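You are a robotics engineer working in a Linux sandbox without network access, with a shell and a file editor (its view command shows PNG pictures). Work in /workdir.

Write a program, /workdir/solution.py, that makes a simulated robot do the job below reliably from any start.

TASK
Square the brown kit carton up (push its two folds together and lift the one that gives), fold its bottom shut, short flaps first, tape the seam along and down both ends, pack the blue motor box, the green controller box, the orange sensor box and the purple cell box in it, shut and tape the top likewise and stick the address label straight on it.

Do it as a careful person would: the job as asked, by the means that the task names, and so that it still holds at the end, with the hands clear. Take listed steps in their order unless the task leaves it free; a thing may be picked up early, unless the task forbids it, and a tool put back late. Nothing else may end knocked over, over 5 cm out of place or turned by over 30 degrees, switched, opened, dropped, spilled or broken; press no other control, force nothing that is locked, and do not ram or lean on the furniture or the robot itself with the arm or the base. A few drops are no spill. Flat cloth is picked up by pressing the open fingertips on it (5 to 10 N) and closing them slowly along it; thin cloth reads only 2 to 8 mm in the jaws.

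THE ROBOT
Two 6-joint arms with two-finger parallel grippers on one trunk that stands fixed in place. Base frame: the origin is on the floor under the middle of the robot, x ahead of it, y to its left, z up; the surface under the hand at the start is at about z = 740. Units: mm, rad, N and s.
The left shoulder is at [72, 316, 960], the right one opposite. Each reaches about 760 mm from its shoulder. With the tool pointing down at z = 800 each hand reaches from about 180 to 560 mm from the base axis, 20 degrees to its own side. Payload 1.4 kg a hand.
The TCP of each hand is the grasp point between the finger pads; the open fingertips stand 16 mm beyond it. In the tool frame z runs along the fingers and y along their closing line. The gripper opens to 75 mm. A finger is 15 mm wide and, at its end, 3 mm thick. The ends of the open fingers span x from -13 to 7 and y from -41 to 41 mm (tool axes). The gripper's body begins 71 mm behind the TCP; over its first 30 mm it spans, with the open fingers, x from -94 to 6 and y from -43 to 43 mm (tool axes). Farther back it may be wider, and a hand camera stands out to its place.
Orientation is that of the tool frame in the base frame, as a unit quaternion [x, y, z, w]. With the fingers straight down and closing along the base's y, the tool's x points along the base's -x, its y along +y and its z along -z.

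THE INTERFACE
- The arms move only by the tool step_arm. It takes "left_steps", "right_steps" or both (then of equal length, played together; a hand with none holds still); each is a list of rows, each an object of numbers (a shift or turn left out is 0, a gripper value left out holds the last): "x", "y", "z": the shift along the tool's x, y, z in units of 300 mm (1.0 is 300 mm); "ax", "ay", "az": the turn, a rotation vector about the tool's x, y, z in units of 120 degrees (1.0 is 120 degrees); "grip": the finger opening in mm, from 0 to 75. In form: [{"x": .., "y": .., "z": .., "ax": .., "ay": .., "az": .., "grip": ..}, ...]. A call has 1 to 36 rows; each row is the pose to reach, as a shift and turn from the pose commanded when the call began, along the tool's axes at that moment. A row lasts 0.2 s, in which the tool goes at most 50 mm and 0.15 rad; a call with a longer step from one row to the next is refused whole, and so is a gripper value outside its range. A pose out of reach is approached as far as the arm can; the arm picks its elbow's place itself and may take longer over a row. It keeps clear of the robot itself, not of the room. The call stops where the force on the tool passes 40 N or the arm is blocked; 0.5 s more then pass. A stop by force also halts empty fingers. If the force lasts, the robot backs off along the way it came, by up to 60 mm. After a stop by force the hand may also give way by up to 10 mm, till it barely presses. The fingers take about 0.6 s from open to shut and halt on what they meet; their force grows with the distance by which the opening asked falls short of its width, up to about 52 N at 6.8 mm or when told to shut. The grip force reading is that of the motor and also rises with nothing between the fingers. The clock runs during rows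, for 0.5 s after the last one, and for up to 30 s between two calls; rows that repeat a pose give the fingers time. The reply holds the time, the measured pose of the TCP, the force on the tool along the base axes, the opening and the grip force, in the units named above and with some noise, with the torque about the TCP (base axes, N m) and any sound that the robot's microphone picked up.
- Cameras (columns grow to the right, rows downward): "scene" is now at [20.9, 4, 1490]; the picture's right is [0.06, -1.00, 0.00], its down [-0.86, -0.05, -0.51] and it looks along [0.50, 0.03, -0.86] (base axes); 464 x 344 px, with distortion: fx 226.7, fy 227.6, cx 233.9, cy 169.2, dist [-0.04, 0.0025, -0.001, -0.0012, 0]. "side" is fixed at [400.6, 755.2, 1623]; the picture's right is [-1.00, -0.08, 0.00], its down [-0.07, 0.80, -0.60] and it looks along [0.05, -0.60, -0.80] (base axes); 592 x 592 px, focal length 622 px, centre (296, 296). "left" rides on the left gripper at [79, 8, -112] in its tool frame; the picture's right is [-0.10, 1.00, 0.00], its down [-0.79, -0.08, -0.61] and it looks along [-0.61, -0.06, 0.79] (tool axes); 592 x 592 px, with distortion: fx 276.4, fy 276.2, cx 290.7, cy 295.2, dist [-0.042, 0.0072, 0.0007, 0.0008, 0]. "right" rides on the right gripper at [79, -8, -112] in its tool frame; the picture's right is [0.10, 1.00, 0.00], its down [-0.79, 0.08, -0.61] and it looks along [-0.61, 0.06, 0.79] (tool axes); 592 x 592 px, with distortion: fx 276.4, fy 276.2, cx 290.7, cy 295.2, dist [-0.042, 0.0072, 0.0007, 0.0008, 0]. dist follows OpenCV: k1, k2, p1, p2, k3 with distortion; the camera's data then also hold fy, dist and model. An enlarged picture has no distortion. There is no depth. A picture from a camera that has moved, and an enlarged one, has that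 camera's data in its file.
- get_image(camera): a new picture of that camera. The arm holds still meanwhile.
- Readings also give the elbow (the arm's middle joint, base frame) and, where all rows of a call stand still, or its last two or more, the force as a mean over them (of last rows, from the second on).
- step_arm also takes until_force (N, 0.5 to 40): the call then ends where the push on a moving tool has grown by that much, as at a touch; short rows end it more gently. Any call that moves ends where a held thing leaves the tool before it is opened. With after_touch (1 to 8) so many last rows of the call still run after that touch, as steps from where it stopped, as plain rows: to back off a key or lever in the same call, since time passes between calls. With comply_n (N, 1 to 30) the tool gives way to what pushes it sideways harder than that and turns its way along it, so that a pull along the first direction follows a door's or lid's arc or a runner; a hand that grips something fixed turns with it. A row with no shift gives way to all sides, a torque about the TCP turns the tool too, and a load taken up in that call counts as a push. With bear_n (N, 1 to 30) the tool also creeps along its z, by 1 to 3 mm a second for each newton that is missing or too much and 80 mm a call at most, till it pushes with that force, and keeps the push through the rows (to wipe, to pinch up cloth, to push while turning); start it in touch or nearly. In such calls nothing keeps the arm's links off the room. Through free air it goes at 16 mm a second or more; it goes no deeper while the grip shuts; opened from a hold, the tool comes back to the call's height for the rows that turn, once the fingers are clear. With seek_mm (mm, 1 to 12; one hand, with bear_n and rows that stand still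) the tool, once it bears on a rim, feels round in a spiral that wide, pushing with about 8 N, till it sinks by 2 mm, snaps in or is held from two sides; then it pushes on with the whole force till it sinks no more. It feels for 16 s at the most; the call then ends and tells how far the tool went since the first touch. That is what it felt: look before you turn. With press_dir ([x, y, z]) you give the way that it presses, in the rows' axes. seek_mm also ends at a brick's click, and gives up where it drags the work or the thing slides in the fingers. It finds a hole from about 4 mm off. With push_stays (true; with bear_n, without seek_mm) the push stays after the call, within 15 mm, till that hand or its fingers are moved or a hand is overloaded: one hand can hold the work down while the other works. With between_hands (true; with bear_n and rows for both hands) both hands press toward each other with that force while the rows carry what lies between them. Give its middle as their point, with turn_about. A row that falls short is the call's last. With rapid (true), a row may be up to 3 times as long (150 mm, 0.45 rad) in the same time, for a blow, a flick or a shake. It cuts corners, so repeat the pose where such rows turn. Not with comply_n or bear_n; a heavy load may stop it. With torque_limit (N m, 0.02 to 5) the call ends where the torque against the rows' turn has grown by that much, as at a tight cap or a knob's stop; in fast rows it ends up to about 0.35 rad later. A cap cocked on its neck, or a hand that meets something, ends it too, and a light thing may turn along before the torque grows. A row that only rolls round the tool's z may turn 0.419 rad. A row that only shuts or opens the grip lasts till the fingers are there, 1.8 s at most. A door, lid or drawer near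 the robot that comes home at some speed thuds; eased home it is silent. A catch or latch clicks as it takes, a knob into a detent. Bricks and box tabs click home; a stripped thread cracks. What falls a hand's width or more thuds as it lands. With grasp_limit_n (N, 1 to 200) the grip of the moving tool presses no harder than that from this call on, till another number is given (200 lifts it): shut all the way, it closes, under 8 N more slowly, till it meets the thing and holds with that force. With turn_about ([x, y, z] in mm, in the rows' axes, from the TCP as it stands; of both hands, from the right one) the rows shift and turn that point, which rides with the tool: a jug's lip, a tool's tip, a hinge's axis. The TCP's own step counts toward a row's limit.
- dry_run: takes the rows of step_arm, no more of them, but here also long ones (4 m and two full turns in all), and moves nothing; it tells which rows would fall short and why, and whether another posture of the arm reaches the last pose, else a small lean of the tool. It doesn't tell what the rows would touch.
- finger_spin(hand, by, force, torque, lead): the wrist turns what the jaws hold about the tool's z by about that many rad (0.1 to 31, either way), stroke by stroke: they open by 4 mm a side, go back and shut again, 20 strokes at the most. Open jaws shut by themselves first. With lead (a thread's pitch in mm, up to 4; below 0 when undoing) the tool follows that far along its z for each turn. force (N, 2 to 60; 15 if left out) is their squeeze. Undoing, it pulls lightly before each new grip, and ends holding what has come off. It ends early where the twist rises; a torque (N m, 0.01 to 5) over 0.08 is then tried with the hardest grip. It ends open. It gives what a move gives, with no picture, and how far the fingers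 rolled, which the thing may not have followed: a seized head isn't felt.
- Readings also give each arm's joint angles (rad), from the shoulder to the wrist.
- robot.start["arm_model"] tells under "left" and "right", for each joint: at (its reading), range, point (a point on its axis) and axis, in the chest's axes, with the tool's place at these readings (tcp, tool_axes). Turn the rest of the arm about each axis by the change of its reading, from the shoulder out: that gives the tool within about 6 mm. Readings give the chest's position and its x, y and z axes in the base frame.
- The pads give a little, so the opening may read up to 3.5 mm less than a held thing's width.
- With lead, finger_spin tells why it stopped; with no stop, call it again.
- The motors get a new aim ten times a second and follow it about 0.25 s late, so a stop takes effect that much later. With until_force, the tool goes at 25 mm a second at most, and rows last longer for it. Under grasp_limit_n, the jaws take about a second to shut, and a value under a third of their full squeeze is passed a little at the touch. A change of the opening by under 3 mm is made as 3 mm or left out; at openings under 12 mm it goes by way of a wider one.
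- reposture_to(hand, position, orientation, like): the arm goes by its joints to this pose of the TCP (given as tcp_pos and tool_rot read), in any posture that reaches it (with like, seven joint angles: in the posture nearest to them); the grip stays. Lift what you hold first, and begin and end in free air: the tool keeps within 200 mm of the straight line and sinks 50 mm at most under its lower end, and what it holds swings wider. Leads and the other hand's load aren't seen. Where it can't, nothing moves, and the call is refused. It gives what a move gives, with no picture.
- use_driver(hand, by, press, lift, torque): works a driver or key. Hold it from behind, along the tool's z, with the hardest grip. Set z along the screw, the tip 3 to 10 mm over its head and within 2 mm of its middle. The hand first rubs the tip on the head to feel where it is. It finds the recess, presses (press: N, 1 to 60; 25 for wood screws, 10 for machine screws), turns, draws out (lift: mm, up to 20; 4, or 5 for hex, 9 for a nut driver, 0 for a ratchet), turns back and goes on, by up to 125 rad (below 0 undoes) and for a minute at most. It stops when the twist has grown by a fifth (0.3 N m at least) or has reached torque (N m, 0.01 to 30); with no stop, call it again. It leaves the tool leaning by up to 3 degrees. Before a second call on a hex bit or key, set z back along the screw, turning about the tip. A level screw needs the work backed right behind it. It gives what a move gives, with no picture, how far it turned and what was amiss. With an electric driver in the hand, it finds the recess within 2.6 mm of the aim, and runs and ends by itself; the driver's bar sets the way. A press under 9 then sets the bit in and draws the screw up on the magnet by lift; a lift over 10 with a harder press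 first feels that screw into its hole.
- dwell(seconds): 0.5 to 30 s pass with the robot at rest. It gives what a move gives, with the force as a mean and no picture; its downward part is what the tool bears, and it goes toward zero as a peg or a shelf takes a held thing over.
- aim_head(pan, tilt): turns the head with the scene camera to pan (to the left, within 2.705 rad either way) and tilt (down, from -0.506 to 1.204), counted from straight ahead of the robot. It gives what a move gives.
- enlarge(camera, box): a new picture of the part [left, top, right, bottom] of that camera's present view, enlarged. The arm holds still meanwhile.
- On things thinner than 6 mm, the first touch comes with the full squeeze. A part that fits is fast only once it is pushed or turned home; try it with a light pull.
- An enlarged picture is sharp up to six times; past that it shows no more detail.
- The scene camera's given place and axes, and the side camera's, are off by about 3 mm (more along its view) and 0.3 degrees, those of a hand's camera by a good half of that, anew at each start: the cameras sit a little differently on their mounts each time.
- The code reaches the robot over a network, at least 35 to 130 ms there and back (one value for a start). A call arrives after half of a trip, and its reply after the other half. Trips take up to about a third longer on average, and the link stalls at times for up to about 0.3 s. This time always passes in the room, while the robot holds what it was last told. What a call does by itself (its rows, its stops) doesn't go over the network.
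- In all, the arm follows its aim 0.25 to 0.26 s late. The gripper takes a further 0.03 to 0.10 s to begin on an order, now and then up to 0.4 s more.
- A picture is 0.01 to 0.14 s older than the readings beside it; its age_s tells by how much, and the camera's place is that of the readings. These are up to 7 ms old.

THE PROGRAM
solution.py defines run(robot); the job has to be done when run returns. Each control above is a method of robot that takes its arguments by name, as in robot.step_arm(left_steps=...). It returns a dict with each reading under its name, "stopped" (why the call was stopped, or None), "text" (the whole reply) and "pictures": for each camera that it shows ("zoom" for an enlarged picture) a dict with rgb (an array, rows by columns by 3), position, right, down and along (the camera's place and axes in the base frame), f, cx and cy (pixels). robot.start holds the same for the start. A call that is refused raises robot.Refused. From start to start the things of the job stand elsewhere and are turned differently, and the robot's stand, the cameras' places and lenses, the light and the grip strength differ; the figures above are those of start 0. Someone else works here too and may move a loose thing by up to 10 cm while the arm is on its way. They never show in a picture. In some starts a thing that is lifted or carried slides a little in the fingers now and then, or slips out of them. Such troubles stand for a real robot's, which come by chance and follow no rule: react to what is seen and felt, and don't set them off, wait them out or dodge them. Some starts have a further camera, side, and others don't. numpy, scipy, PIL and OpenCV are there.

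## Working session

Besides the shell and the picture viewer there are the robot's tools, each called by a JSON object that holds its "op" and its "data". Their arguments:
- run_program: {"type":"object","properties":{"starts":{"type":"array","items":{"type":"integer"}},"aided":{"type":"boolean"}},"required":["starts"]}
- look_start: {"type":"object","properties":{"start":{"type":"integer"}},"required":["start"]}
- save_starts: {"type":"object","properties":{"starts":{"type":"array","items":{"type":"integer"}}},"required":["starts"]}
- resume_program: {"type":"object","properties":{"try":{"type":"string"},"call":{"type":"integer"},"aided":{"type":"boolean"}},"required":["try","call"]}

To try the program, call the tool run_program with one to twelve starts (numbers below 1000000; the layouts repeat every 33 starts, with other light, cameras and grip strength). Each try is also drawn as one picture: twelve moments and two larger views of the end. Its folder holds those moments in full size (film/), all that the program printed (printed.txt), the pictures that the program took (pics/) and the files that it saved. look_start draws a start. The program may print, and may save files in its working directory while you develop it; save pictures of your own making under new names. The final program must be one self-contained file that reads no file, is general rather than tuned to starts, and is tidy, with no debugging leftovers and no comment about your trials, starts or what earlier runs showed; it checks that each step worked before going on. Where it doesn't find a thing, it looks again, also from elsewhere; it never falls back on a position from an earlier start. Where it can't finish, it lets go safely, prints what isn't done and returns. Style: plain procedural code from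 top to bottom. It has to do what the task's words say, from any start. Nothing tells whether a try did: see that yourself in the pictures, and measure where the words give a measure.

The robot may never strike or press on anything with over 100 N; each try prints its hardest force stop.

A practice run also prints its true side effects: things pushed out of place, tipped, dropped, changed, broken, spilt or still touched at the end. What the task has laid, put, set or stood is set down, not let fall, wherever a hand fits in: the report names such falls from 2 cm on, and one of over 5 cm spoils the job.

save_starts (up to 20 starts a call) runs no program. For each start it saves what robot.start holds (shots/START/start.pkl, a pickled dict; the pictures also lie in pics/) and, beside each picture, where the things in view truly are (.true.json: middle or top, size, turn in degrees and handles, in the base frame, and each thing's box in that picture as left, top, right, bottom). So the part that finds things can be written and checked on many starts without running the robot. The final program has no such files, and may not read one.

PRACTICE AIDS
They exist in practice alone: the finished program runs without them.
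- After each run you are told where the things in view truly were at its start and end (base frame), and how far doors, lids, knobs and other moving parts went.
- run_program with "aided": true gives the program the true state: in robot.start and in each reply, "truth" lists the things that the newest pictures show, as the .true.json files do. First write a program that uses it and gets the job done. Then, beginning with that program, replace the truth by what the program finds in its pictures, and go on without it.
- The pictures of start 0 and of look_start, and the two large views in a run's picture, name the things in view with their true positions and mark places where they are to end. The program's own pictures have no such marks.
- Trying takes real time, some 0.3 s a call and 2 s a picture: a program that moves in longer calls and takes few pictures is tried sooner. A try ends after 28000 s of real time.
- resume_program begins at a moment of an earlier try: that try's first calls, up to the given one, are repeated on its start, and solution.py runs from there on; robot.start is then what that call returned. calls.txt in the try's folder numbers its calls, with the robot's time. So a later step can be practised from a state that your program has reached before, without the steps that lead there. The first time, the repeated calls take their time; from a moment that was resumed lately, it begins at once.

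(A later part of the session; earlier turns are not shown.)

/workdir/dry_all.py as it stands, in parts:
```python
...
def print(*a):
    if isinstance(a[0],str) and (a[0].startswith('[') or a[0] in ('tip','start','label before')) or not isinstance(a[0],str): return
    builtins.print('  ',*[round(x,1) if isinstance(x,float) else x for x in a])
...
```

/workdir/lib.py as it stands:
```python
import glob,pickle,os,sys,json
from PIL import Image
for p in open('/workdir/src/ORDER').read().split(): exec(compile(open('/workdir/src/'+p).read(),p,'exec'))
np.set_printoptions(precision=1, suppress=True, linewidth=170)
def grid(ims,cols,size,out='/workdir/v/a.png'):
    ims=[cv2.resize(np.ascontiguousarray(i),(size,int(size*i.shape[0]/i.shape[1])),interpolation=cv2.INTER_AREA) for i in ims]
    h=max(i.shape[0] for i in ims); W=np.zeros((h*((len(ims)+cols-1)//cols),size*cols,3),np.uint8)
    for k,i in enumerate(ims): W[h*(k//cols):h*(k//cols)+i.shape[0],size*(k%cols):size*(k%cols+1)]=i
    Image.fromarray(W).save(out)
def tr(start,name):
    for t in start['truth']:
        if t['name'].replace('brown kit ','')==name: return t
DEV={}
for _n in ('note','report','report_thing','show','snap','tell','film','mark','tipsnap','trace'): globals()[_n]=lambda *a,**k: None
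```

```bash
cd /workdir; cat src/pack.py src/label.py src/main.py src/dev.py; cat exp/common.py exp/full.py; cat mk.py
```

```text
# ---------------------------------------------------------------- packing

# For each box: where it goes along the carton (toward the hand's camera), in which row (1: away from the robot),
# how far from its middle it is held, and how far the hand leans away from its camera.
SLOTS = {"blue": (-35, 1, 24, 0), "green": (-39, -1, 28, 0), "orange": (47, 1, -16, 13), "purple": (47, -1, -17, 13)}
FLOOR = TABLE + 2 * CARD


def box_hold(name, lean=0.0, roll=0.0):
    """The tool's pose in the frame of a box that it holds across."""
    return pose([SLOTS[name][2], 0, BOXES[name][0][2]], rot(X, roll) @ rot(Y, -SLOTS[name][3] - lean) @ tool_axes(-Z, X))


def leant(T, lean):
    """A pose of the left hand with the fingers turned so far away from the shoulder."""
    return pose(T[:3, 3], rot(np.cross(T[:3, 3] - (60, 300, 0), Z), lean) @ T[:3, :3])


def way_in(name, x):
    """The tool's poses from over the carton down to a box's place. The hand leans away from the wall, so the box lands on its inner edge."""
    along, row, _, pitch = SLOTS[name]
    frame, half = pose([x[0], x[1], FLOOR], rot(Z, x[2])), BOXES[name][0]
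    side = row * np.sign(frame[:3, 1] @ (frame[:3, 3] - (60, 300, 0)))
    across, slope = (44, 25) if row > 0 else (29, 15)
    edge = vec(0, -side * half[1], -half[2])
    last = pose(vec(along, side * across, 3) + edge * (1, 1, 0), rot(X, side * slope)) @ pose(-edge) @ box_hold(name)
    middle = shifted(last, vec(1.5 * pitch - 1.5, side * 0.8 * slope, 0) - last[:3, 3] * (1, 1, 0))
    way = []
    for up, most in ((185, 30), (140, 16), (95, 4)):
        choices = [leant(frame @ shifted(middle, up * Z), lean) for lean in np.linspace(0, most, 5)]
        way.append(max(choices, key=lambda T: min(0.12, reach_margin("left", [T]))))
    return way + [frame @ T for T in (shifted(middle, 62 * Z), shifted(last, 42 * Z), last)]


def packing_ease(x):
    return min(120 * reach_margin("left", way_in(name, x)) for name in SLOTS)


def pick_box(name):
    """Takes a box across with the left hand and lifts it; tells whether the hand holds it."""
    half = BOXES[name][0]

    def ease(how):
        T = S["places"][name] @ pose(0 * Z, rot(Z, how[0])) @ box_hold(name, *how[1:])
        return ease_of({"left": [T, shifted(T, 60 * Z)]}, 75, (name, "table"))

    tilts = sorted(itertools.product((0, -8, 8, -16, 16, -24, 24), (0, -7, 7, -14, 14, -21, 21)), key=lambda t: math.hypot(t[0], 1.5 * t[1]))
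    score, (turn, lean, roll) = easiest([(turn, *tilt) for tilt in tilts for turn in (0, 180)], ease, 7)
    print('pick',name,turn,lean,roll,score)
    if score < -20:
        raise Trouble(f"the {name} box is out of reach")
    hold = pose(0 * Z, rot(Z, turn)) @ box_hold(name, lean, roll)
    travel({"left": shifted(S["places"][name] @ hold, 60 * Z), "right": PARK["right"]}, grips={"left": 75}, hold=1)
    if look_closely("left", name) > 18:
        return False
    T = S["places"][name] @ hold
    move({"left": [shifted(T, 30 * Z), T]}, speed=100)
    settle({"left": T}); show('at',['left'])
    if where("left")[2, 3] < T[2, 3] + 6:
        move({}, grips={"left": 0}, grasp_limit_n=18); show('gripped',['left'])
    if abs(width("left") - 2 * half[1]) > 6:
        move({}, grips={"left": 75})
        move({"left": shifted(T, 60 * Z)})
        return False
    del S["things"][name]
    holding("left", inv(hold), np.pad(CORNERS * half, ((0, 0), (0, 1))), 0.8)
    move({"left": shifted(T, 60 * Z)}, speed=120); film('lifted',T[:3,3],300)
    return True


def pack_box(name):
    """Puts a box into the carton; tells whether it is in."""
    thick = 2 * BOXES[name][0][1]
    if not pick_box(name):
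        return False
    for _ in range(3):
        way = way_in(name, S["carton"][1])
        if width("left") < thick - 6 or travel({"left": way[0]}) or carton_stayed(4):
            break
    if width("left") > thick - 6:
        move({"left": way[1:3]}, speed=100)
        settle({"left": way[2]}); show('entering',['left']); film('entering',way[2][:3,3],380)
        move({"left": way[3:5]}, speed=80)
        settle({"left": way[4]}, 2.5, 1)
        move({"left": shifted(way[5], S["aim"]["left"][:3, 3] - way[4][:3, 3])}, speed=80)
        settle({"left": way[5]}, 2.5, 1); show('in',['left']); film('in',way[-1][:3,3]+60*Z,380); tipsnap('in','left',290,290)
    packed = width("left") > thick - 6
    S["held"], S["load"] = {}, {}
    move({}, grips={"left": thick + 8})
    if packed:
        move({"left": way[-2::-1]}, speed=130); tipsnap('out','left',290,290); print([(n[:5],t['centre'],t['yaw'],t['tilt']) for n,t in truth().items() if n.endswith(' box')], way[-1]@inv(box_hold(name))[:,3])
    return packed


def pack():
    for name in SLOTS:
        for attempt in range(6):
            bring_carton(packing_ease, (400, 380, 420, 360, 440), (-105, -112, -120, -98))
            if pack_box(name):
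                break
            if attempt or name not in S["things"]:
                find(name, round_about(S["places"][name], 250))
        else:
            raise Trouble(f"I can't get the {name} box into the carton")
        mark(name)
        find_carton()


# ---------------------------------------------------------------- the label

PINCH, FREE = -42.0, 98.0


def label_hold(slant, pitch):
    """The tool's pose in the label's frame, with one finger over and one under its near end."""
    return tip_pose(vec(PINCH, -0.4 * slant, 0), rot(Y, pitch) @ rot(Z, slant) @ tool_axes(X, Y))


def pinch_ease(how):
    ways = [S["places"]["label"] @ pose(d) @ label_hold(*how) for d in ((0, 0, 0), (-30, 0, 0), (-40, 0, 90))]
    return min(ease_of({"right": ways}, 30, ["label"]), 12 + room("right", ways[:1], 30))


def label_place(x):
    """Where the label belongs: on the top's right half, along the seam."""
    o, u, w = mouth("upright", x)
    return pose(o - 33 * w + CARD / 2 * Z, rot(Z, x[2]))


def laying(x, slant, angle, up=0.0):
    """The tool's pose while the label slopes down at an angle from the fingers to the place of its far end."""
    return label_place(x) @ pose(rot(Y, angle) @ vec(-FREE, 0, 0) + (FREE, 0, up)) @ label_hold(slant, 30)


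def on_label(hand, x, along, up, push=0.0):
    """A hand's fingertips on the label's middle line; the right ones lie across it."""
    P = label_place(x)
    R = leaning(-P[:3, 1], 0, 30) if hand == "right" else from_side("left", heading(-62)[0], 30, 0)
    return pressing(hand, tip_pose(at(P, (along, 0, up)), R, EDGE), -push * Z, EDGE)


def laying_ease(x, slant):
    right = [laying(x, slant, 45, 35), laying(x, slant, 4), shifted(laying(x, slant, 4, 40), -70 * heading(x[2])[0]), on_label("right", x, 52, 40)]
    pressed = {"left": [on_label("left", x, 25, 0, 7)], "right": [on_label("right", x, along, 0, 8) for along in (-52, 52)]}
    return ease_of({"right": right, "left": [on_label("left", x, 25, 50)]}, 10, pressed=pressed)


def label_seen(T):
    """The label's pose near a pose as the head's camera shows it, and the share of it that is white."""
    pic = picture("scene", at(T, CORNERS * (110, 100, 20)))
    _, strength, light = colours(pic)
    free = ~pic["hidden"] | (light > np.percentile(light, 90))
    white = np.clip((0.07 - strength) / 0.03, -1, 1) * np.clip(light / np.percentile(light, 97) * 3 - 1, 0, 1) - 0.4
    seen, paper = match(pic, [T], [(CORNERS * LABEL, white * free)])
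    note('label',(pic,T)); print(f"[{DEV['n']}] label seen",table_numbers(inv(T)@seen),share_of(white, paper)+0.4)
    return seen, share_of(white, paper) + 0.4


def take_label(how):
    """Pinches the label's near end and peels it off the feeder; tells whether the feeder is empty then."""
    L = S["places"]["label"]

    def hold(back, up=0.0):
        return L @ pose([-back, 0, up]) @ label_hold(*how)

    travel({**PARK, "right": hold(40, 40)}, grips={"right": 30})
    seen = see_label(picture("scene", at(L, CORNERS * (150, 150, 40))), round_about(L, 170)); print('label before', seen is not None and table_numbers(inv(L)@seen))
    if seen is None or gap(seen, L)[0] > 10:
        if gap(find("label", round_about(L, 250)), L)[0] > 10:
            return False
        travel({"right": hold(40, 40)})
    move({"right": hold(30)}, speed=100)
    settle({"right": hold(30)}, 1.0)
    move({"right": shifted(S["aim"]["right"], 30 * L[:3, 0])}, speed=80)
    settle({"right": hold(0)})
    move({}, grips={"right": 0}, grasp_limit_n=20); show('pinched', ['right'])
    move({"right": hold(20, 10)}, speed=50)
    move({"right": hold(40, 90)}, speed=70)
    travel({"right": laying(S["carton"][1], how[0], 45, 35)}, hold=1)
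    if see_label(picture("scene", at(L, CORNERS * (150, 150, 40))), round_about(L, 170)) is None:
        return True
    find("label", round_about(L, 250))
    return False


def lay_label(slant):
    """Sets the label's far end down, lowers the rest after it, lets go of it and presses it on all along."""
    if not carton_stayed(5):
        slide = S["carton"][1] - vec(0, 0, 180 * round((S["carton"][1][2] - 35) / 180), 0)
        carton_is("upright", slide)
        travel({"right": laying(slide, slant, 45, 35)})
    x = S["carton"][1]
    move({"right": laying(x, slant, 45, 8)}, speed=70)
    settle({"right": laying(x, slant, 45, 8)}); label_seen(label_place(x) @ pose([11, 0, 47], rot(Y, 43)))
    lag = S["aim"]["right"][:3, 3] - laying(x, slant, 45, 8)[:3, 3]
    move({"right": [shifted(laying(x, slant, angle), lag) for angle in (43, 35, 25, 15, 8, 4)]}, speed=60); show('laid',['right'])
    travel({"left": on_label("left", x, 25, 50)}, grips={"left": 0})
    move({"left": [on_label("left", x, 25, 8), on_label("left", x, 25, 0, 6)]}, speed=70)
    move({}, grips={"right": 8})
    T, u = S["aim"]["right"], heading(x[2])[0]
    move({"right": [shifted(T, -32 * u), shifted(T, 40 * Z - 70 * u)]}, speed=50); film('laid',label_place(x)[:3,3],300)
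    back_off(["left"])
    travel({"left": PARK["left"], "right": on_label("right", x, 52, 40)}, grips={"right": 40})
    move({"right": [on_label("right", x, along, *dab) for along in np.linspace(52, -52, 9) for dab in ((12, 0), (0, 0), (0, 8), (0, 8), (0, 0), (12, 0))]}, speed=120)
    back_off(["right"])


def stick_label():
    holds = [(slant, pitch) for pitch in (25, 33, 41, 49) for slant in (15, 30, 0)]
    places = [(a, b, yaw) for yaw in (32, 42, 52, 62) for a in (420, 400, 440) for b in (20, -10, 50, -40, -70)]
    for _ in range(5):
        score, how = easiest(holds, pinch_ease, 6); print('pinch',how,score)
        if score < -30:
            raise Trouble("the label is out of reach")
        slide_till(lambda x: laying_ease(x, how[0]), places); mark('faced')
        if take_label(how):
            break
    else:
        raise Trouble("I can't take the label")
    lay_label(how[0])
    find_carton()
    P = label_place(S["carton"][1])
    seen, share = label_seen(P)
    if share < 0.5 or gap(seen, P)[0] > 25 or gap(seen, P)[1] > 0.15:
        raise Trouble("the label doesn't lie straight on the top")


# ---------------------------------------------------------------- the job

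def get_ready():
    survey(calibrate()); mark('surveyed')
    bring_gun(gun_rest)
    find_carton()


def put_gun_back():
    find("label", round_about(S["places"]["label"], 250))
    bring_gun(gun_home)


def let_go():
    """Sets down what a hand holds where it took it, and takes the hands out of the way."""
    for hand in ("right", "left"):
        try:
            back_off([hand])
            if hand in S["held"]:
                T = S["taken at"][hand]
                travel({hand: shifted(T, 60 * Z)})
                move({hand: T}, speed=70)
                del S["held"][hand], S["load"][hand]
                move({}, grips={hand: 75})
                move({hand: shifted(T, 60 * Z)})
            travel({hand: PARK[hand]})
        except (Trouble, S["robot"].Refused) as trouble:
            print(f"The {hand} hand stays where it is: {trouble}.")


STEPS = (("find the things and make room", get_ready),
         ("square the carton up", square_up),
         ("stand it bottom up", lambda: tip_over("bottom up")),
         ("fold and tape its bottom", lambda: shut(BOTTOM)),
         ("stand it upright", lambda: tip_over("upright")),
         ("pack the four boxes", pack),
         ("fold and tape its top", lambda: shut(TOP)),
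         ("put the tape gun back", put_gun_back),
         ("stick the label on", stick_label))


def work(first=0):
    for k, (_, step) in list(enumerate(STEPS))[first:]:
        try:
            step(); mark(f'step{k}')
        except (Trouble, S["robot"].Refused) as trouble:
            print(f"I have to stop: {trouble}. Not done: {'; '.join(words for words, _ in STEPS[k:])}."); trace()
            return let_go()
    print("The carton is packed, taped and labelled.")


# ---------------------------------------------------------------- development only
import pickle, os, json, copy, time
np.set_printoptions(precision=1, suppress=True, linewidth=170)
_call = call
_print = print


def print(*a, **k):
    with open("out.txt", "a") as f:
        _print(*a, **k, file=f)


DEV = {"n": 0, "t0": time.time()}


def call(name, **args):
    r = _call(name, **args)
    DEV["n"] += 1
    DEV["truth"] = r.get("truth", DEV.get("truth"))
    with open("log.txt", "a") as f:
        a = {k: (len(v) if k.endswith("steps") else v) for k, v in args.items()}
        keep = [l for l in r["text"].split("\n") if not l.startswith(("chest", "head", "left_elbow", "right_elbow"))]
        f.write(f"#{DEV['n']} {name} {a} real {time.time()-DEV['t0']:.1f} stopped={r.get('stopped')} | " + " | ".join(keep) + "\n")
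    return r


_move = move


def move(*a, **k):
    out = _move(*a, **k)
    with open("rec.jsonl", "a") as f:
        r = S["reply"]
        f.write(json.dumps({"n": DEV["n"], "t": r["t"], "stop": out, "truth": r.get("truth"), **{h: {"aim": S["aim"][h].tolist(), "T": where(h).tolist(), "F": r[h + "_wrist_force"], "M": r[h + "_torque"], "w": width(h)} for h in HANDS}}) + "\n")
    return out


def mark(name):
    """Saves the program's state so that a try can be resumed here."""
    print(f"== mark {name} call {DEV['n']} t {S['reply']['t']}")
    st = {k: v for k, v in S.items() if k not in ("robot", "reply")}
    st["lens"] = {c: dict({k: v for k, v in p.items() if k not in ("brown", "light")}, rgb=np.zeros(p["rgb"].shape, np.uint8)) for c, p in st.get("lens", {}).items()}
    pickle.dump((DEV["n"], st), open(f"mark_{name}.pkl", "wb"))


def restore(robot, blob):
    import base64, zlib
    n, st = pickle.loads(zlib.decompress(base64.b64decode(blob)))
    S.update(st)
    S.setdefault("places", {}); S.setdefault("load", {}); S.setdefault("held", {}); S.setdefault("things", {"table": [(pose([600, 0, TABLE - 50]), vec(450, 900, 50))]})
    S["things"]["stand"] = STAND; S.setdefault("heard", ""); S.setdefault("taken at", {}); S.setdefault("stopped", set())
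    S["robot"] = robot
    S["reply"] = robot.start
    DEV["n"] = n


def show(tag="", hands=HANDS):
    for h in hands:
        T, A = where(h), S["aim"][h]
        print(f"[{DEV['n']}] {tag} {h[0]} tip {at(T,TIP)} off {at(T,TIP)-at(A,TIP)} roff {np.degrees(rotvec(T[:3,:3]@A[:3,:3].T))} F {force(h)} w {width(h)} m {motor_joints(h,A)[1]:.2f}", (S["reply"]["stopped"] or "")[:70])


def snap(name, camera="side", centre=None, span=None):
    """Debug picture: the whole view, or an enlargement round a point (span in mm)."""
    from PIL import Image
    if centre is None:
        r = call("get_image", camera=camera)
        p = r["pictures"][camera]
    else:
        c = S.setdefault("devcams", {}).get(camera)
        if c is None or camera in HANDS:
            c = call("get_image", camera=camera)["pictures"][camera]
            c = S["devcams"][camera] = dict({k: v for k, v in c.items() if k != "rgb"}, shape=c["rgb"].shape)
        d = np.asarray(centre, float) - c["position"]
        z = d @ c["along"]
        u, v, half = c["cx"] + c["f"] * (d @ c["right"]) / z, c["cy"] + c["f"] * (d @ c["down"]) / z, c["f"] * span / z / 2
        H, W = c["shape"][:2]
        hv = half * H / W
        r = call("enlarge", camera=camera, box=[int(max(0, u - half)), int(max(0, v - hv)), int(min(W, u + half)), int(min(H, v + hv))])
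        p = r["pictures"]["zoom"]
    Image.fromarray(np.asarray(p["rgb"], np.uint8)).save(f"s{DEV['n']:04d}_{name}.png")
    return p


def truth(name=None):
    T = {t["name"].replace("brown kit ", ""): t for t in DEV.get("truth") or []}
    return T if name is None else T.get(name)


def tell(tag=""):
    T = truth()
    out = []
    for n, t in T.items():
        if "now" in t:
            if abs(t["now"]) > 0.95: out.append(f"{''.join(w[0] for w in n.split()[1:])}={t['now']:.1f}")
    c = T.get("carton")
    print(f"[{DEV['n']}] {tag} carton", c and (c["centre"], c["yaw"], c["tilt"]), " ".join(sorted(out)))


def note(name, thing):
    pickle.dump((thing, {k: v for k, v in S.items() if k != "robot"}, DEV.get("truth")), open(f"n{DEV['n']:04d}_{name}.pkl", "wb"))


def start_no():
    return int(os.getcwd().split("start")[-1].split("_")[0])


def true_carton():
    """(stance, numbers, flaps) from the truth of the panels in view."""
    from scipy.optimize import least_squares
    T = truth(); obs = {}; flaps = dict(S.get("flaps", {})); ang = None
    for n, t in T.items():
        w = n.split()
        if n == "carton": obs["front"] = t["centre"]
        elif w[0] == "carton" and w[-1] == "wall": obs[w[1]] = t["centre"]; ang = t["now"] if w[1] != "back" else 180 - t["now"]
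        elif w[0] == "carton" and w[-1] == "flap":
            k = (w[1], -1 if w[2] == "bottom" else 1); obs[k] = t["centre"]; flaps[k] = t["now"]
    if len(obs) < 3: return None
    c = np.mean(list(obs.values()), 0); best = None
    for st in STANCES:
        for yaw in (-90, 90):
            def f(x):
                B = tube(st, x, flaps)
                return np.concatenate([B[k][0][:3, 3] - v for k, v in obs.items()] + [[0 if ang is None else 3 * (x[3] - ang)]])
            r = least_squares(f, [c[0], c[1], yaw, ang or 90], max_nfev=12)
            if best is None or r.cost < best[0]: best = (r.cost, st, r.x, yaw)
    return best[1], best[2], flaps, math.sqrt(2 * best[0] / len(obs))


def report(stance, x, share):
    t = true_carton() if DEV.get("truth") else None
    print(f"[{DEV['n']}] SEEN {stance} {x} share {share:.2f}", f"TRUE {t[0]} {t[1]} rms {t[3]:.1f} err {x - t[1]}" if t else "")


def report_thing(name, T):
    t = next((t for n, t in truth().items() if n.startswith({"gun": "red tape", "label": "address"}.get(name, name))), None)
    x = table_numbers(T @ pose([-141.5, 50.5, 0]) if name == "gun" else T)
    print(f"[{DEV['n']}] SEEN {name} {x}", t and (t["centre"], t["yaw"], t["tilt"]))


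def film(name, centre=(430, 0, 860), span=560):
    if DEV.get("film"):
        snap(name, "side" if "side" in DEV.setdefault("cams", list(S["robot"].start["pictures"]) + ["side"] * (start_no() == 45)) else "scene", vec(*centre), span); tell(name)


def trace():
    import traceback
    print(traceback.format_exc()[-900:])
def tipsnap(name,h,half=50,cy=262):
    from PIL import Image
    r=call('enlarge',camera=h,box=[290-half,cy-half,290+half,cy+half])
    Image.fromarray(np.asarray(r['pictures']['zoom']['rgb'],np.uint8)).save(f"s{DEV['n']:04d}_{name}{h[0]}.png")
def look_from(hand,eye,target,tiltdeg=25):
    best=None
    for roll in range(0,360,10):
        R=tool_axes(target-eye,rot(Z,roll)@X+0.3*Z*math.sin(math.radians(roll)))@rot(Y,tiltdeg); T=pose(eye-R@vec(79,0,-112),R)
        m=min(motor_joints(hand,T)[1],0.4); low=at(T,[[0,41,16],[0,-41,16],[-94,0,-90]])[:,2].min()
        sc=m+min(low-830,0)*0.01
        if best is None or sc>best[0]: best=(sc,T)
    return best
def savepic(name,p):
    from PIL import Image
    Image.fromarray(np.asarray(p['rgb'],np.uint8)).save(f"s{DEV['n']:04d}_{name}.png"); pickle.dump(p,open(f"p{DEV['n']:04d}_{name}.pkl",'wb'))
OFF=vec(4.5,4.5,0)
def gun_truth():
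    g=truth('red tape gun'); return pose(vec(*g['centre'])+OFF,rot(Z,g['yaw']))@pose([141.5,-50.5,0])
def grasp(b,x=-200,flip=False):
    b=math.radians(b); return pose([x,33.5,-4],tool_axes(vec(math.sin(b),0,-math.cos(b)),X if flip else -X))
def gun_at(p,s,psi):
    a=math.radians(psi); x=-(math.cos(a)*Z+math.sin(a)*s); z=np.cross(Z,s); return pose(p,np.column_stack([x,np.cross(z,x),z]))
def gunlines():
    def box(c,h):
        pts=CORNERS*h+c; return [pts[[i,j]] for i in range(8) for j in range(i) if np.abs(CORNERS[i]-CORNERS[j]).sum()==2]
    def cyl(c,r,h):
        a=np.linspace(0,2*np.pi,40); return [np.column_stack([c[0]+r*np.cos(a),c[1]+r*np.sin(a),np.full(40,z)]) for z in (-h,h)]
    return box(vec(-234.5,33.5,0),vec(64.5,10,16.5))+cyl((0,0),12,25)+cyl((-107,58.5),54.5,25)+[np.array([[-12,26,-25],[-12,26,25.]])]
def overlay(name,p,lines):
    im=cv2.resize(np.ascontiguousarray(p['rgb'],np.uint8),None,fx=1.5,fy=1.5,interpolation=cv2.INTER_CUBIC)
    for l in lines: cv2.polylines(im,[np.int32((project(p,p['C'],l)*1.5+0.25)*8)],False,(0,255,0),1,cv2.LINE_AA,3)
    cv2.imwrite(f"s{DEV['n']:04d}_{name}.png",im[...,::-1]); pickle.dump(p,open(f"p{DEV['n']:04d}_{name}.pkl",'wb'))
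def gunpic(name,G,cam='scene',pts=None):
    p=picture(cam,at(G,CORNERS*(175,85,30)+(-143,50,0)) if pts is None else pts); overlay(name,p,[at(G,l) for l in gunlines()]); return p
def grip(h,g,hold=0,**o): return move({},grips={h:g},hold=hold,**o)
def gun_now(): return where('right')@inv(S['g2'])
def gun_aim(G,F=0*Z): return pressing('right',G@S['g2'],F,inv(S['g2'])[:3,3])
def gshow(tag,o,s):
    G=gun_now(); A=S['aim']['right']@inv(S['g2']); B=np.column_stack([s,np.cross(Z,s),Z])
    psi=lambda G: math.degrees(math.atan2(-G[:3,0]@s,-G[2,0]))
    t=truth('red tape gun')
    print(f"[{DEV['n']}] {tag} roller {(G[:3,3]-o)@B} psi {psi(G):.1f} roll {math.degrees(math.asin(G[2,2])):.1f} aim-at {(A[:3,3]-G[:3,3])@B} F {force('right')@B} w {width('right')}",S['reply']['stopped'] or '',[l for l in S['reply']['text'].split('\n') if 'sound' in l or 'hear' in l])
def views(name,c,span=260,cams=('side','scene')):
    for cam in cams: snap(name+cam[:2],cam,c,span)
def run(robot):
    begin(robot); DEV['film']=True
    work()
#!/usr/bin/env python3
"""mk.py exp.py [try mark]: builds solution.py from src parts + an experiment; with a mark, embeds the saved state as BLOB."""
import sys, glob, base64, zlib, pickle, os
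parts = [p for p in open('/workdir/src/ORDER').read().split()]
txt = ''.join(open('/workdir/src/' + p).read() for p in parts)
txt += open('/workdir/src/dev.py').read() + '\n' + open('/workdir/exp/common.py').read()
if len(sys.argv) > 2:
    d = glob.glob(f'/workdir/runs/{sys.argv[2]}*')[0]
    f = glob.glob(d + f'/**/mark_{sys.argv[3]}.pkl', recursive=True)[0]
    raw = open(f, 'rb').read()
    print('resume', os.path.basename(d), 'call', pickle.loads(raw)[0])
    txt += f'\nBLOB = {base64.b64encode(zlib.compress(raw))!r}\n'
else:
    txt += '\nBLOB = None\n'
txt += '\n' + open(sys.argv[1]).read()
compile(txt, 'solution.py', 'exec')
open('/workdir/solution.py', 'w').write(txt)
```

```bash
cd /workdir; ls; ls runs | tail -15; cat g6.py; cat lay.py | head -60; ls shots | head -40; df -h /workdir | tail -1
```

```text
a1.py
a10.py
a11.py
a12.py
a13.py
a14.py
a15.py
a16.py
a17.py
a18.py
a19.py
a2.py
a20.py
a21.py
a22.py
a23.py
a24.py
a25.py
a3.py
a4.py
a5.py
a6.py
a7.py
a8.py
a9.py
b1.py
b2.py
b3.py
b4.py
b5.py
b6.py
b7.py
b8.py
c1.py
c2.py
c3.py
c4.py
d1.py
d2.py
d3.py
dry.py
dry_all.py
dsum.py
e1.py
e2.py
e3.py
ed.py
exp
f1.py
f2.py
f3.py
f4.py
f5.py
g1.py
g2.py
g3.py
g4.py
g5.py
g6.py
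g7.py
lay.py
lib.py
mk.py
pics
runs
sheet.py
shots
solution.py
src
src_bak1
start0
tab.py
tm.py
v
087_start45
088_start45
089_start45
090_start198
090_start199
090_start204
090_start207
090_start209
090_start215
090_start216
090_start218
090_start220
090_start225
090_start226
090_start230
from lay import *
def loadpic(f):
    j=json.load(open(f[:-4]+'.json')); pic={k:(np.array(v) if isinstance(v,list) else v) for k,v in j.items()}; pic['rgb']=np.array(Image.open(f).convert('RGB')); pic['C']=camera_pose(pic); return pic
if __name__=='__main__':
  for d in sorted(glob.glob('runs/090_*')):
    f=sorted(glob.glob(d+'/pics/*_scene.png'))[1]; pic=loadpic(f)
    b=brownness(pic); brown=np.clip((b-0.04)/0.04,0,1)
    T,score=find_shape(pic,brown,TABLE+9,oblong((185,125)),224,range(-135,-44,3),(150,800,-450,450),4.0,12.0)
    m=silhouette(pic,[(T,vec(170,110,1))],1); ring=silhouette(pic,[(shifted(T,30*X),vec(240,130,1))],1)&~silhouette(pic,[(T,vec(195,135,1))],1)
    print(d[-3:],round(score,2),'card %.3f'%np.median(b[m]),np.median(pic['rgb'][m],0),'table %.3f'%np.median(b[ring]),np.median(pic['rgb'][ring],0))
from lib import *
A=pickle.load(open('/workdir/v/all.pkl','rb'))
def blank():
    S['error']={h:np.zeros(12) for h in HANDS}; S['load'],S['held'],S['places'],S['flaps']={},{},{},{}
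    S['things']={"table": [(pose([600, 0, TABLE - 50]), vec(450, 900, 50))],"stand":STAND}
    S['reply']={h+'_width':40 for h in HANDS}; S['aim']=dict(PARK)
def layout(k):
    blank(); L=A[k]; r=np.random.default_rng(k)
    f=L['address label']; it_is('label',pose(f['centre'],rot(Z,f['yaw']+90)))
    g=L.get('red tape gun') or {'centre':[f['centre'][0]-55+r.uniform(-25,25),f['centre'][1]+160+r.uniform(-10,25),769],'yaw':r.uniform(-7,8)}
    it_is('gun',pose(g['centre'],rot(Z,g['yaw']))@pose([141.5,-50.5,0]))
    for n in L:
        if n.endswith(' box') and 'goal' not in n: it_is(n.split()[0],pose(L[n]['centre'],rot(Z,L[n]['yaw']+90)))
    note_board()
    if os.path.exists('/workdir/v/edges.pkl'):
        E,F=pickle.load(open('/workdir/v/edges.pkl','rb')); S['edge']=E[k]; S['things']['easel']=F[k]
        foot=at(F[k][0][0],[-20,0,-150])[0]
        if foot>E[k]+440: S['things']['easel']=[(shifted(F[k][0][0],(E[k]+400-foot)*X),F[k][0][1])]
    c=L.get('brown kit carton') or {'centre':[450,60,742],'yaw':-90}
    T=on_table([*c['centre'][:2],c['yaw']])
    if 'red tape gun' not in L:
        balls=lambda G:np.column_stack([at(G,GUN_BALLS[:,:3]),GUN_BALLS[:,3]])*(1,1,0,1)+(0,0,745,0)
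        while distance(balls(S['places']['gun']),list(panels(T,2).values()))<20: it_is('gun',shifted(S['places']['gun'],-4*Y))
    return T
def plan(extra=(),balls=(),text=''):
    """A plan of the table: x up, y left."""
    im=np.full((330,640,3),255,np.uint8); P=lambda p:np.int32(np.stack([320-np.asarray(p)[...,1]*0.45,330-(np.asarray(p)[...,0]-100)*0.45],-1))
    cv2.line(im,P([S['edge'],700]),P([S['edge'],-700]),(0,0,0),1)
    for y in range(-600,601,100): cv2.line(im,P([100,y]),P([830,y]),(225,225,225),1)
    for x in range(200,801,100): cv2.line(im,P([x,700]),P([x,-700]),(225,225,225),1)
    for name,blocks in list(S['things'].items())+list(extra):
        if name=='table': continue
        col={'gun':(220,0,0),'carton':(170,110,40),'label':(0,0,200),'board':(200,160,0)}.get(name,(90,90,90))
        for T,half,*r in blocks:
            if r: cv2.circle(im,P(T[:3,3]),int(r[0]*.45),col,1)
            else: cv2.polylines(im,[cv2.convexHull(P(at(T,CORNERS*half)))],True,col,1)
    for b in balls:
        if b[2]-b[3]<820: cv2.circle(im,P(b),max(1,int(b[3]*.45)),(0,160,0),1)
    cv2.putText(im,text,(4,14),0,0.45,(0,0,0),1); return im
0
1
10
11
12
13
14
15
16
17
18
19
2
20
21
22
23
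24
25
26
27
28
29
3
30
31
32
4
5
6
7
8
9
/dev/vda        252G  6.1G   76G   8% /
```

```bash
cd /workdir; grep -n "pick\|entering\|\] in\|blocked\|SEEN\|mark\|bring\|slide" runs/090_start198/out.txt | cut -c1-220 | sed -n 1,200p | grep -A28 "mark step4"
```

```text
130:== mark step4 call 205 t 338.2
131:bring [ 420.6   -0.9 -179.8   89.5] [ 400.     0.  -105.    89.5] 11.926137536706403
132:slide [ 420.6   -0.9 -179.8   89.5] [ 400.     0.  -105.    89.5] right [-1, 1, 40] 25.0
136:[215] SEEN upright [ 402.3   -2.1 -106.    88.5] share 0.87 
137:pick blue 180 0 0 12.0
138:[217] SEEN blue [463.9 458.    3.7] ([461.0, 458.0, 762.0], -86.0, 0)
143:[226] entering l tip [429.1  -5.4 866.5] off [ 0.4 -1.8  5.3] roff [-0.3 -0.2 -0.3] F [0.1 0.5 0.2] w 49.2 m 0.12 
144:[227] entering carton ([478.0, -18.0, 792.0], -106.0, 90) bbf=90.2 bw=92.6 fbf=90.3 ltf=1.2 lw=87.4 rw=87.4
145:[230] in l tip [441.9   2.1 770.8] off [ 0.4 -1.3  4.2] roff [-0.2 -0.3 -0. ] F [ 0.9 -0.9  0.1] w 49.2 m 0.15 
146:[231] in carton ([478.0, -18.0, 792.0], -106.0, 90) bbf=90.2 bw=92.6 fbf=90.3 lbf=90.7 ltf=1.2 lw=87.4 rbf=91.8 rw=87.4
148:== mark blue call 235 t 384.6
149:[237] SEEN upright [ 402.3   -1.9 -106.    88. ] share 0.94 
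150:pick green 0 0 0 6.0
151:[239] SEEN green [460.7 357.1  -3. ] ([460.0, 358.0, 759.0], -93.0, 0)
156:[248] entering l tip [388.6   5.2 856.6] off [-2.5 -1.3  3.2] roff [-0.5 -0.1 -0.3] F [-3.   1.5 -1.1] w 53.0 m 0.12 
157:[249] entering carton ([478.0, -18.0, 792.0], -106.0, 90) bbf=90.2 bw=92.6 fbf=90.3 ltf=1.2 lw=87.4 rw=87.4
158:[253] in l tip [398.2   8.  780.7] off [ 18.2 -15.   22.4] roff [-3.1 -4.2  0.1] F [ 4.3 -2.8  1.9] w 53.0 m 0.19 
159:[254] in carton ([478.0, -18.0, 792.0], -106.0, 89) bbf=90.2 bw=92.6 fbf=90.3 ftf=-1.2 lbf=90.0 lw=87.4 rbf=91.8 rw=87.4
161:== mark green call 258 t 417.7
162:[262] SEEN upright [ 402.    -1.8 -106.1   87.8] share 0.97 
163:pick orange 180 -8 0 7.189327403055472
164:[264] SEEN orange [352.2 456.7  -6. ] ([353.0, 456.0, 760.0], -95.0, 0)
169:[273] entering l tip [422.7 -27.6 861.4] off [ 2.4 -1.3  6.4] roff [-0.7 -0.5 -0.1] F [-0.3  0.5  0.6] w 43.9 m 0.16 
170:[274] entering carton ([478.0, -18.0, 792.0], -106.0, 90) bbf=90.2 bw=92.6 fbf=90.3 ftf=-1.2 ltf=1.2 rbf=91.7 rw=87.4
171:[278] in l tip [433.5 -44.8 767.4] off [ 6.9 -5.4  8. ] roff [-1.1 -1.  -0.1] F [ 2.  -1.6  0.1] w 43.9 m 0.15 
172:[279] in carton ([478.0, -18.0, 792.0], -106.0, 90) bbf=90.2 bw=92.6 fbf=90.3 ftf=-1.2 lbf=90.0 lw=87.4 rw=87.4
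174:== mark orange call 283 t 453.2
175:[285] SEEN upright [ 402.2   -1.8 -106.1   87.7] share 0.98 
176:pick purple 180 -16 0 5.70791170646919
```

```bash
cd /workdir; sed -n 150,162p runs/090_start198/out.txt | cut -c1-400; for n in 250 251 252 253 255 256 257 258; do grep "^#$n " runs/090_start198/log.txt | cut -c1-700; done; ls runs/090_start198/s02[45]*
```

```text
pick green 0 0 0 6.0
[239] SEEN green [460.7 357.1  -3. ] ([460.0, 358.0, 759.0], -93.0, 0)
[241] at l tip [434.7 358.6 753.6] off [ 1.3 -0.7  2.2] roff [-0.3 -0.4  0.2] F [ 3.3  0.5 -0.4] w 75.0 m 0.75 
[242] gripped l tip [433.9 358.8 752. ] off [ 0.5 -0.5  0.6] roff [-0.3 -0.2  0.2] F [ 4.9  1.8 -0.4] w 53.1 m 0.75 
[244] lifted carton ([478.0, -18.0, 792.0], -106.0, 90) bbf=90.2 bw=92.6 lbf=90.0 ltf=1.2 lw=87.4
[246] stayed [ 0.4  0.3 -0.1 -0.1] 87/93
[248] entering l tip [388.6   5.2 856.6] off [-2.5 -1.3  3.2] roff [-0.5 -0.1 -0.3] F [-3.   1.5 -1.1] w 53.0 m 0.12 
[249] entering carton ([478.0, -18.0, 792.0], -106.0, 90) bbf=90.2 bw=92.6 fbf=90.3 ltf=1.2 lw=87.4 rw=87.4
[253] in l tip [398.2   8.  780.7] off [ 18.2 -15.   22.4] roff [-3.1 -4.2  0.1] F [ 4.3 -2.8  1.9] w 53.0 m 0.19 
[254] in carton ([478.0, -18.0, 792.0], -106.0, 89) bbf=90.2 bw=92.6 fbf=90.3 ftf=-1.2 lbf=90.0 lw=87.4 rbf=91.8 rw=87.4
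[('blue ', [456.0, 15.0, 761.0], -16.0, 5), ('green', [402.0, 32.0, 758.0], -16.0, 4), ('orang', [353.0, 456.0, 760.0], -95.0, 0), ('purpl', [353.0, 356.0, 759.0], -84.0, 0)] [388.7  42.5 767.6   1. ]
== mark green call 258 t 417.7
[262] SEEN upright [ 402.    -1.8 -106.1   87.8] share 0.97 
#250 step_arm {'left_steps': 4} real 1774.6 stopped=None | t: 410.5 | left_tcp_pos: [376.7, 10.5, 820.9] | left_tool_rot: [-0.578, 0.804, 0.109, -0.084] | left_wrist_force: [-1.8, 1.1, -0.7] | left_torque: [-0.04, 0.0, -0.01] | left_width: 53.0 | left_finger_force: 15.0 | left_joint angles: [0.609, 0.93, 0.0, 1.143, 1.332, 1.485, 1.843] | right_tcp_pos: [196.5, -499.5, 981.9] | right_tool_rot: [0.001, 1.0, 0.008, -0.016] | right_wrist_force: [-0.3, 0.7, -0.2] | right_torque: [-0.03, -0.03, -0.01] | right_width: 39.9 | right_finger_force: 0.0 | right_joint angles: [-0.829, 0.017, 0.0, 1.806, 1.349, 1.583, -0.826] | left joints allow a turn about the tool's z of: [1.047, -0.175]
#251 step_arm {'left_steps': 1} real 1778.4 stopped=None | t: 411.3 | left_tcp_pos: [380.3, 12.3, 823.5] | left_tool_rot: [-0.578, 0.805, 0.106, -0.083] | left_wrist_force: [-4.1, 1.4, -2.0] | left_torque: [-0.06, 0.01, 0.03] | left_width: 53.0 | left_finger_force: 14.2 | left_joint angles: [0.602, 0.93, 0.0, 1.131, 1.337, 1.487, 1.838] | right_tcp_pos: [196.4, -499.5, 981.9] | right_tool_rot: [0.001, 1.0, 0.008, -0.016] | right_wrist_force: [-0.2, 0.5, -0.3] | right_torque: [-0.04, 0.0, -0.02] | right_width: 39.9 | right_finger_force: 0.2 | right_joint angles: [-0.829, 0.017, 0.0, 1.806, 1.349, 1.583, -0.826] | left joints allow a turn about the tool's z of: [1.047, -0.175]
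#252 step_arm {'left_steps': 3} real 1784.6 stopped=None | t: 412.6 | left_tcp_pos: [391.3, 4.3, 799.4] | left_tool_rot: [-0.58, 0.808, 0.079, -0.073] | left_wrist_force: [2.8, -2.4, 1.6] | left_torque: [-0.02, 0.0, 0.01] | left_width: 53.0 | left_finger_force: 14.6 | left_joint angles: [0.602, 0.96, 0.0, 1.168, 1.215, 1.487, 1.84] | right_tcp_pos: [196.4, -499.5, 981.9] | right_tool_rot: [0.001, 1.0, 0.008, -0.016] | right_wrist_force: [0.3, 0.3, -0.8] | right_torque: [-0.03, -0.05, 0.0] | right_width: 39.9 | right_finger_force: 0.0 | right_joint angles: [-0.829, 0.017, 0.0, 1.806, 1.349, 1.583, -0.826] | left joints allow a turn about the tool's z of: [4.014, -0.175] | the left forearm lea
#253 step_arm {'left_steps': 1} real 1790.2 stopped=None | t: 413.4 | left_tcp_pos: [395.3, 2.4, 796.7] | left_tool_rot: [-0.581, 0.808, 0.064, -0.068] | left_wrist_force: [4.3, -2.8, 1.9] | left_torque: [-0.09, -0.08, 0.04] | left_width: 53.0 | left_finger_force: 14.7 | left_joint angles: [0.6, 0.948, 0.0, 1.196, 1.166, 1.487, 1.84] | right_tcp_pos: [196.3, -499.6, 981.8] | right_tool_rot: [0.001, 1.0, 0.008, -0.016] | right_wrist_force: [-0.1, 0.0, -0.5] | right_torque: [0.01, -0.05, -0.01] | right_width: 39.9 | right_finger_force: 0.1 | right_joint angles: [-0.829, 0.017, 0.0, 1.806, 1.349, 1.583, -0.826] | left joints allow a turn about the tool's z of: [4.014, -0.175] | the left forearm
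#255 enlarge {'camera': 'left', 'box': [0, 0, 580, 580]} real 1796.3 stopped=None | 0.96 times; it has an f, cx and cy of its own
#256 step_arm {'left_steps': 1} real 1803.0 stopped=stopped in row 1 (left hand): the arm was blocked (forearm on something outside); the commanded pose is now the measured one | t: 415.3 | left_tcp_pos: [395.9, 1.3, 797.4] | left_tool_rot: [-0.581, 0.809, 0.06, -0.068] | left_wrist_force: [0.6, -0.8, 0.6] | left_torque: [-0.02, -0.04, -0.03] | left_width: 62.0 | left_finger_force: 0.1 | left_joint angles: [0.6, 0.942, 0.0, 1.206, 1.154, 1.484, 1.84] | right_tcp_pos: [196.5, -499.6, 981.8] | right_tool_rot: [0.001, 1.0, 0.008, -0.015] | right_wrist_force: [0.4, 1.1, 0.1] | right_torque: [-0.02, 0.03, -0.02] | right_width: 39.9 | right_finger_force: 0.1 | right_joint angles: [-0.829, 0.017, 0
#257 step_arm {'left_steps': 9} real 1809.9 stopped=None | t: 417.7 | left_tcp_pos: [387.6, 2.0, 963.8] | left_tool_rot: [-0.576, 0.812, -0.081, -0.04] | left_wrist_force: [2.2, -2.6, 0.8] | left_torque: [0.02, 0.01, 0.03] | left_width: 62.0 | left_finger_force: 0.0 | left_joint angles: [0.593, 0.497, 0.0, 1.307, 1.213, 1.44, 1.836] | right_tcp_pos: [196.5, -499.6, 981.8] | right_tool_rot: [0.001, 1.0, 0.008, -0.016] | right_wrist_force: [-0.4, 0.9, 0.1] | right_torque: [-0.02, 0.02, -0.03] | right_width: 39.9 | right_finger_force: 0.0 | right_joint angles: [-0.829, 0.017, 0.0, 1.806, 1.349, 1.583, -0.826] | left joints allow a turn about the tool's z of: [4.014, -0.175] | stops so far: 1
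#258 enlarge {'camera': 'left', 'box': [0, 0, 580, 580]} real 1812.1 stopped=None | 0.96 times; it has an f, cx and cy of its own
runs/090_start198/s0244_lifted.png
runs/090_start198/s0249_entering.png
runs/090_start198/s0254_in.png
runs/090_start198/s0255_inl.png
runs/090_start198/s0258_outl.png
```

```bash
cd /workdir; grep -h "\] in l\|\] entering l" runs/090_*/out.txt | cut -c1-200; grep -h "^\[(" runs/090_*/out.txt | cut -c1-330
```

```text
[226] entering l tip [429.1  -5.4 866.5] off [ 0.4 -1.8  5.3] roff [-0.3 -0.2 -0.3] F [0.1 0.5 0.2] w 49.2 m 0.12 
[230] in l tip [441.9   2.1 770.8] off [ 0.4 -1.3  4.2] roff [-0.2 -0.3 -0. ] F [ 0.9 -0.9  0.1] w 49.2 m 0.15 
[248] entering l tip [388.6   5.2 856.6] off [-2.5 -1.3  3.2] roff [-0.5 -0.1 -0.3] F [-3.   1.5 -1.1] w 53.0 m 0.12 
[253] in l tip [398.2   8.  780.7] off [ 18.2 -15.   22.4] roff [-3.1 -4.2  0.1] F [ 4.3 -2.8  1.9] w 53.0 m 0.19 
[273] entering l tip [422.7 -27.6 861.4] off [ 2.4 -1.3  6.4] roff [-0.7 -0.5 -0.1] F [-0.3  0.5  0.6] w 43.9 m 0.16 
[278] in l tip [433.5 -44.8 767.4] off [ 6.9 -5.4  8. ] roff [-1.1 -1.  -0.1] F [ 2.  -1.6  0.1] w 43.9 m 0.15 
[297] entering l tip [380.  -15.5 852.2] off [-0.  -0.3  1.5] roff [-0.2 -0.2 -0.3] F [ 1.3 -0.4 -0.4] w 39.7 m 0.18 
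[302] in l tip [396.2 -41.4 786.5] off [ 34.8 -19.9  35.4] roff [-4.9 -7.4  0.1] F [ 1.8 -0.5  4.6] w 39.7 m 0.15 
[245] entering l tip [423.8  13.5 864. ] off [-1.4 -0.9 -0.6] roff [ 0.   0.1 -0.2] F [ 1.4  0.  -0.9] w 49.1 m 0.09 
[249] in l tip [439.1  19.2 772.1] off [ 1.5 -0.6  4.7] roff [-0.2 -0.5  0. ] F [ 1.2 -2.7  1.1] w 49.1 m 0.12 
[269] entering l tip [385.9  24.1 857.9] off [0.4 0.7 1.5] roff [-0.7 -0.2 -0.2] F [-2.2  1.2 -1.6] w 53.0 m 0.14 
[274] in l tip [395.1  25.6 782.2] off [ 19.3 -15.4  23.8] roff [-3.2 -4.4  0. ] F [ 2.7 -2.3  3.7] w 53.0 m 0.17 
[294] entering l tip [421.   -8.2 859.8] off [ 1.4 -2.8  4.3] roff [-0.6 -0.9  0.1] F [-0.4 -0.3 -0.4] w 44.0 m 0.15 
[299] in l tip [430.5 -29.  770.8] off [ 7.5 -8.7 13.2] roff [-1.7 -1.9 -0.3] F [ 1.9 -1.5  1.2] w 44.0 m 0.13 
[318] entering l tip [379.7   3.5 858. ] off [1.3 0.9 1.8] roff [-0.6 -0.1  0. ] F [-6.6  2.8 -1.2] w 39.6 m 0.18 
[323] in l tip [395.8 -24.5 788.6] off [ 38.4 -23.   37.3] roff [-5.7 -8.2  0.3] F [ 1.  -1.   4.7] w 39.6 m 0.14 
[238] entering l tip [427.7  10.5 866.6] off [ 0.4 -0.4  3.8] roff [-0.4 -0.1 -0.1] F [0.  0.2 0.5] w 49.0 m 0.12 
[243] in l tip [441.   16.5 772.6] off [ 2.8 -2.3  6.7] roff [-0.6 -0.6 -0.2] F [0.  0.2 0.2] w 49.0 m 0.15 
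[263] entering l tip [385.8  22.  856.4] off [0.8 0.1 2.8] roff [-0.5 -0.2  0.2] F [0.3 1.  0.2] w 52.9 m 0.15 
[268] in l tip [396.7  22.9 781.8] off [ 20.1 -15.7  24.5] roff [-3.4 -4.4  0.3] F [0.5 0.1 3.3] w 52.9 m 0.19 
[286] entering l tip [421.8 -12.5 861.4] off [ 2.7 -2.6  7.3] roff [-0.7 -0.5  0. ] F [-0.2  0.4  1.1] w 47.6 m 0.17 
[291] in l tip [433.4 -32.3 771.3] off [ 9.9 -8.9 14. ] roff [-2.  -1.9 -0. ] F [ 1.4 -0.8  2.6] w 47.6 m 0.15 
[309] entering l tip [379.4  -0.  855.9] off [-1.3 -0.2  3.4] roff [-0.1  0.2  0.1] F [-1.5  0.6  0.1] w 39.6 m 0.20 
[314] in l tip [397.6 -28.3 787.8] off [ 39.2 -23.2  37.6] roff [-5.6 -8.1  0.5] F [ 1.7 -0.5  3.7] w 39.6 m 0.16 
[('blue ', [454.0, 17.0, 761.0], -15.0, 5), ('green', [460.0, 358.0, 759.0], -93.0, 0), ('orang', [353.0, 456.0, 760.0], -95.0, 0), ('purpl', [353.0, 356.0, 759.0], -84.0, 0)] [446.3  21.7 773.3   1. ]
[('blue ', [456.0, 15.0, 761.0], -16.0, 5), ('green', [402.0, 32.0, 758.0], -16.0, 4), ('orang', [353.0, 456.0, 760.0], -95.0, 0), ('purpl', [353.0, 356.0, 759.0], -84.0, 0)] [388.7  42.5 767.6   1. ]
[('blue ', [456.0, 15.0, 761.0], -16.0, 5), ('green', [402.0, 32.0, 758.0], -16.0, 4), ('orang', [434.0, -65.0, 759.0], -20.0, 0), ('purpl', [353.0, 356.0, 759.0], -84.0, 0)] [424.4 -57.2 770.4   1. ]
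[('blue ', [456.0, 15.0, 761.0], -16.0, 5), ('green', [403.0, 32.0, 758.0], -16.0, 4), ('orang', [435.0, -65.0, 759.0], -19.0, 0), ('purpl', [390.0, -57.0, 758.0], -21.0, 0)] [364.7 -39.9 765.8   1. ]
[('blue ', [440.0, 39.0, 762.0], -17.0, 6), ('green', [484.0, 290.0, 759.0], -103.0, 0), ('orang', [412.0, 379.0, 760.0], -103.0, 0), ('purpl', [397.0, 280.0, 759.0], -92.0, 0)] [442.7  40.3 773.3   1. ]
[('blue ', [447.0, 34.0, 761.0], -19.0, 5), ('green', [396.0, 53.0, 758.0], -15.0, 4), ('orang', [412.0, 379.0, 760.0], -103.0, 0), ('purpl', [397.0, 280.0, 759.0], -92.0, 0)] [385.3  60.6 767.6   1. ]
[('blue ', [447.0, 34.0, 761.0], -19.0, 5), ('green', [396.0, 53.0, 758.0], -16.0, 4), ('orang', [423.0, -46.0, 760.0], -20.0, 1), ('purpl', [397.0, 280.0, 759.0], -92.0, 0)] [421.7 -38.8 770.4   1. ]
[('blue ', [447.0, 34.0, 761.0], -19.0, 5), ('green', [396.0, 53.0, 758.0], -16.0, 4), ('orang', [425.0, -46.0, 759.0], -21.0, 0), ('purpl', [383.0, -26.0, 758.0], -22.0, 0)] [361.9 -21.7 765.8   1. ]
[('blue ', [445.0, 29.0, 762.0], 160.0, 6), ('green', [387.0, 333.0, 759.0], 2.0, 0), ('orang', [298.0, 218.0, 760.0], 0.0, 0), ('purpl', [398.0, 226.0, 759.0], 11.0, 0)] [444.2  37.1 773.3   1. ]
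[('blue ', [450.0, 27.0, 761.0], 164.0, 4), ('green', [398.0, 42.0, 758.0], 165.0, 4), ('orang', [298.0, 218.0, 760.0], 0.0, 0), ('purpl', [398.0, 226.0, 759.0], 11.0, 0)] [386.8  57.6 767.6   1. ]
[('blue ', [450.0, 27.0, 761.0], 164.0, 4), ('green', [397.0, 42.0, 758.0], 165.0, 4), ('orang', [429.0, -54.0, 760.0], -13.0, 0), ('purpl', [398.0, 226.0, 759.0], 11.0, 0)] [422.9 -42.  770.4   1. ]
[('blue ', [450.0, 27.0, 761.0], 164.0, 4), ('green', [397.0, 42.0, 758.0], 165.0, 4), ('orang', [430.0, -54.0, 759.0], -13.0, 0), ('purpl', [385.0, -43.0, 758.0], -10.0, 0)] [363.  -24.8 765.8   1. ]
```

```bash
cd /workdir; grep -h -o "the left forearm[^|]*\|the left [a-z]* lean[^|]*\|the right [a-z]* lean[^|]*" runs/090_*/log.txt | sort | uniq -c; grep -l "forearm" runs/0[789]*/log.txt; grep "^#252 " runs/090_start198/log.txt | cut -c650-1200; python3 - <<'E'
from PIL import Image
import glob
fs=['runs/090_start198/s0254_in.png','runs/090_start198/s0255_inl.png']+sorted(glob.glob('runs/090_start198/s03*_in.png'))[:1]+sorted(glob.glob('runs/090_start198/s03*_inl.png'))[:1]+sorted(glob.glob('runs/090_start198/s03*_outl.png'))[:1]+sorted(glob.glob('runs/090_start218/s03*_outl.png'))[:1]
im=Image.new('RGB',(1500,1000))
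for i,f in enumerate(fs): im.paste(Image.open(f).convert('RGB').resize((500,500)),(i%3*500,i//3*500))
im.save('v/a.png'); print(fs)
E
```

```text
      1 the left forearm leant on something, up to 10 N
      2 the left forearm leant on something, up to 10 N 
      3 the left forearm leant on something, up to 11 N
      1 the left forearm leant on something, up to 11 N 
      3 the left forearm leant on something, up to 12 N
      1 the left forearm leant on something, up to 16 N 
      1 the left forearm leant on something, up to 5 N
      2 the left forearm leant on something, up to 6 N
      1 the left forearm leant on something, up to 7 N
      4 the left forearm leant on something, up to 8 N
      1 the left forearm leant on something, up to 8 N 
      3 the left forearm leant on something, up to 9 N
runs/078_start45/log.txt
runs/090_start198/log.txt
runs/090_start204/log.txt
runs/090_start218/log.txt
tool's z of: [4.014, -0.175] | the left forearm leant on something, up to 6 N
['runs/090_start198/s0254_in.png', 'runs/090_start198/s0255_inl.png', 'runs/090_start198/s0303_in.png', 'runs/090_start198/s0304_inl.png', 'runs/090_start198/s0307_outl.png', 'runs/090_start218/s0319_outl.png']
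```

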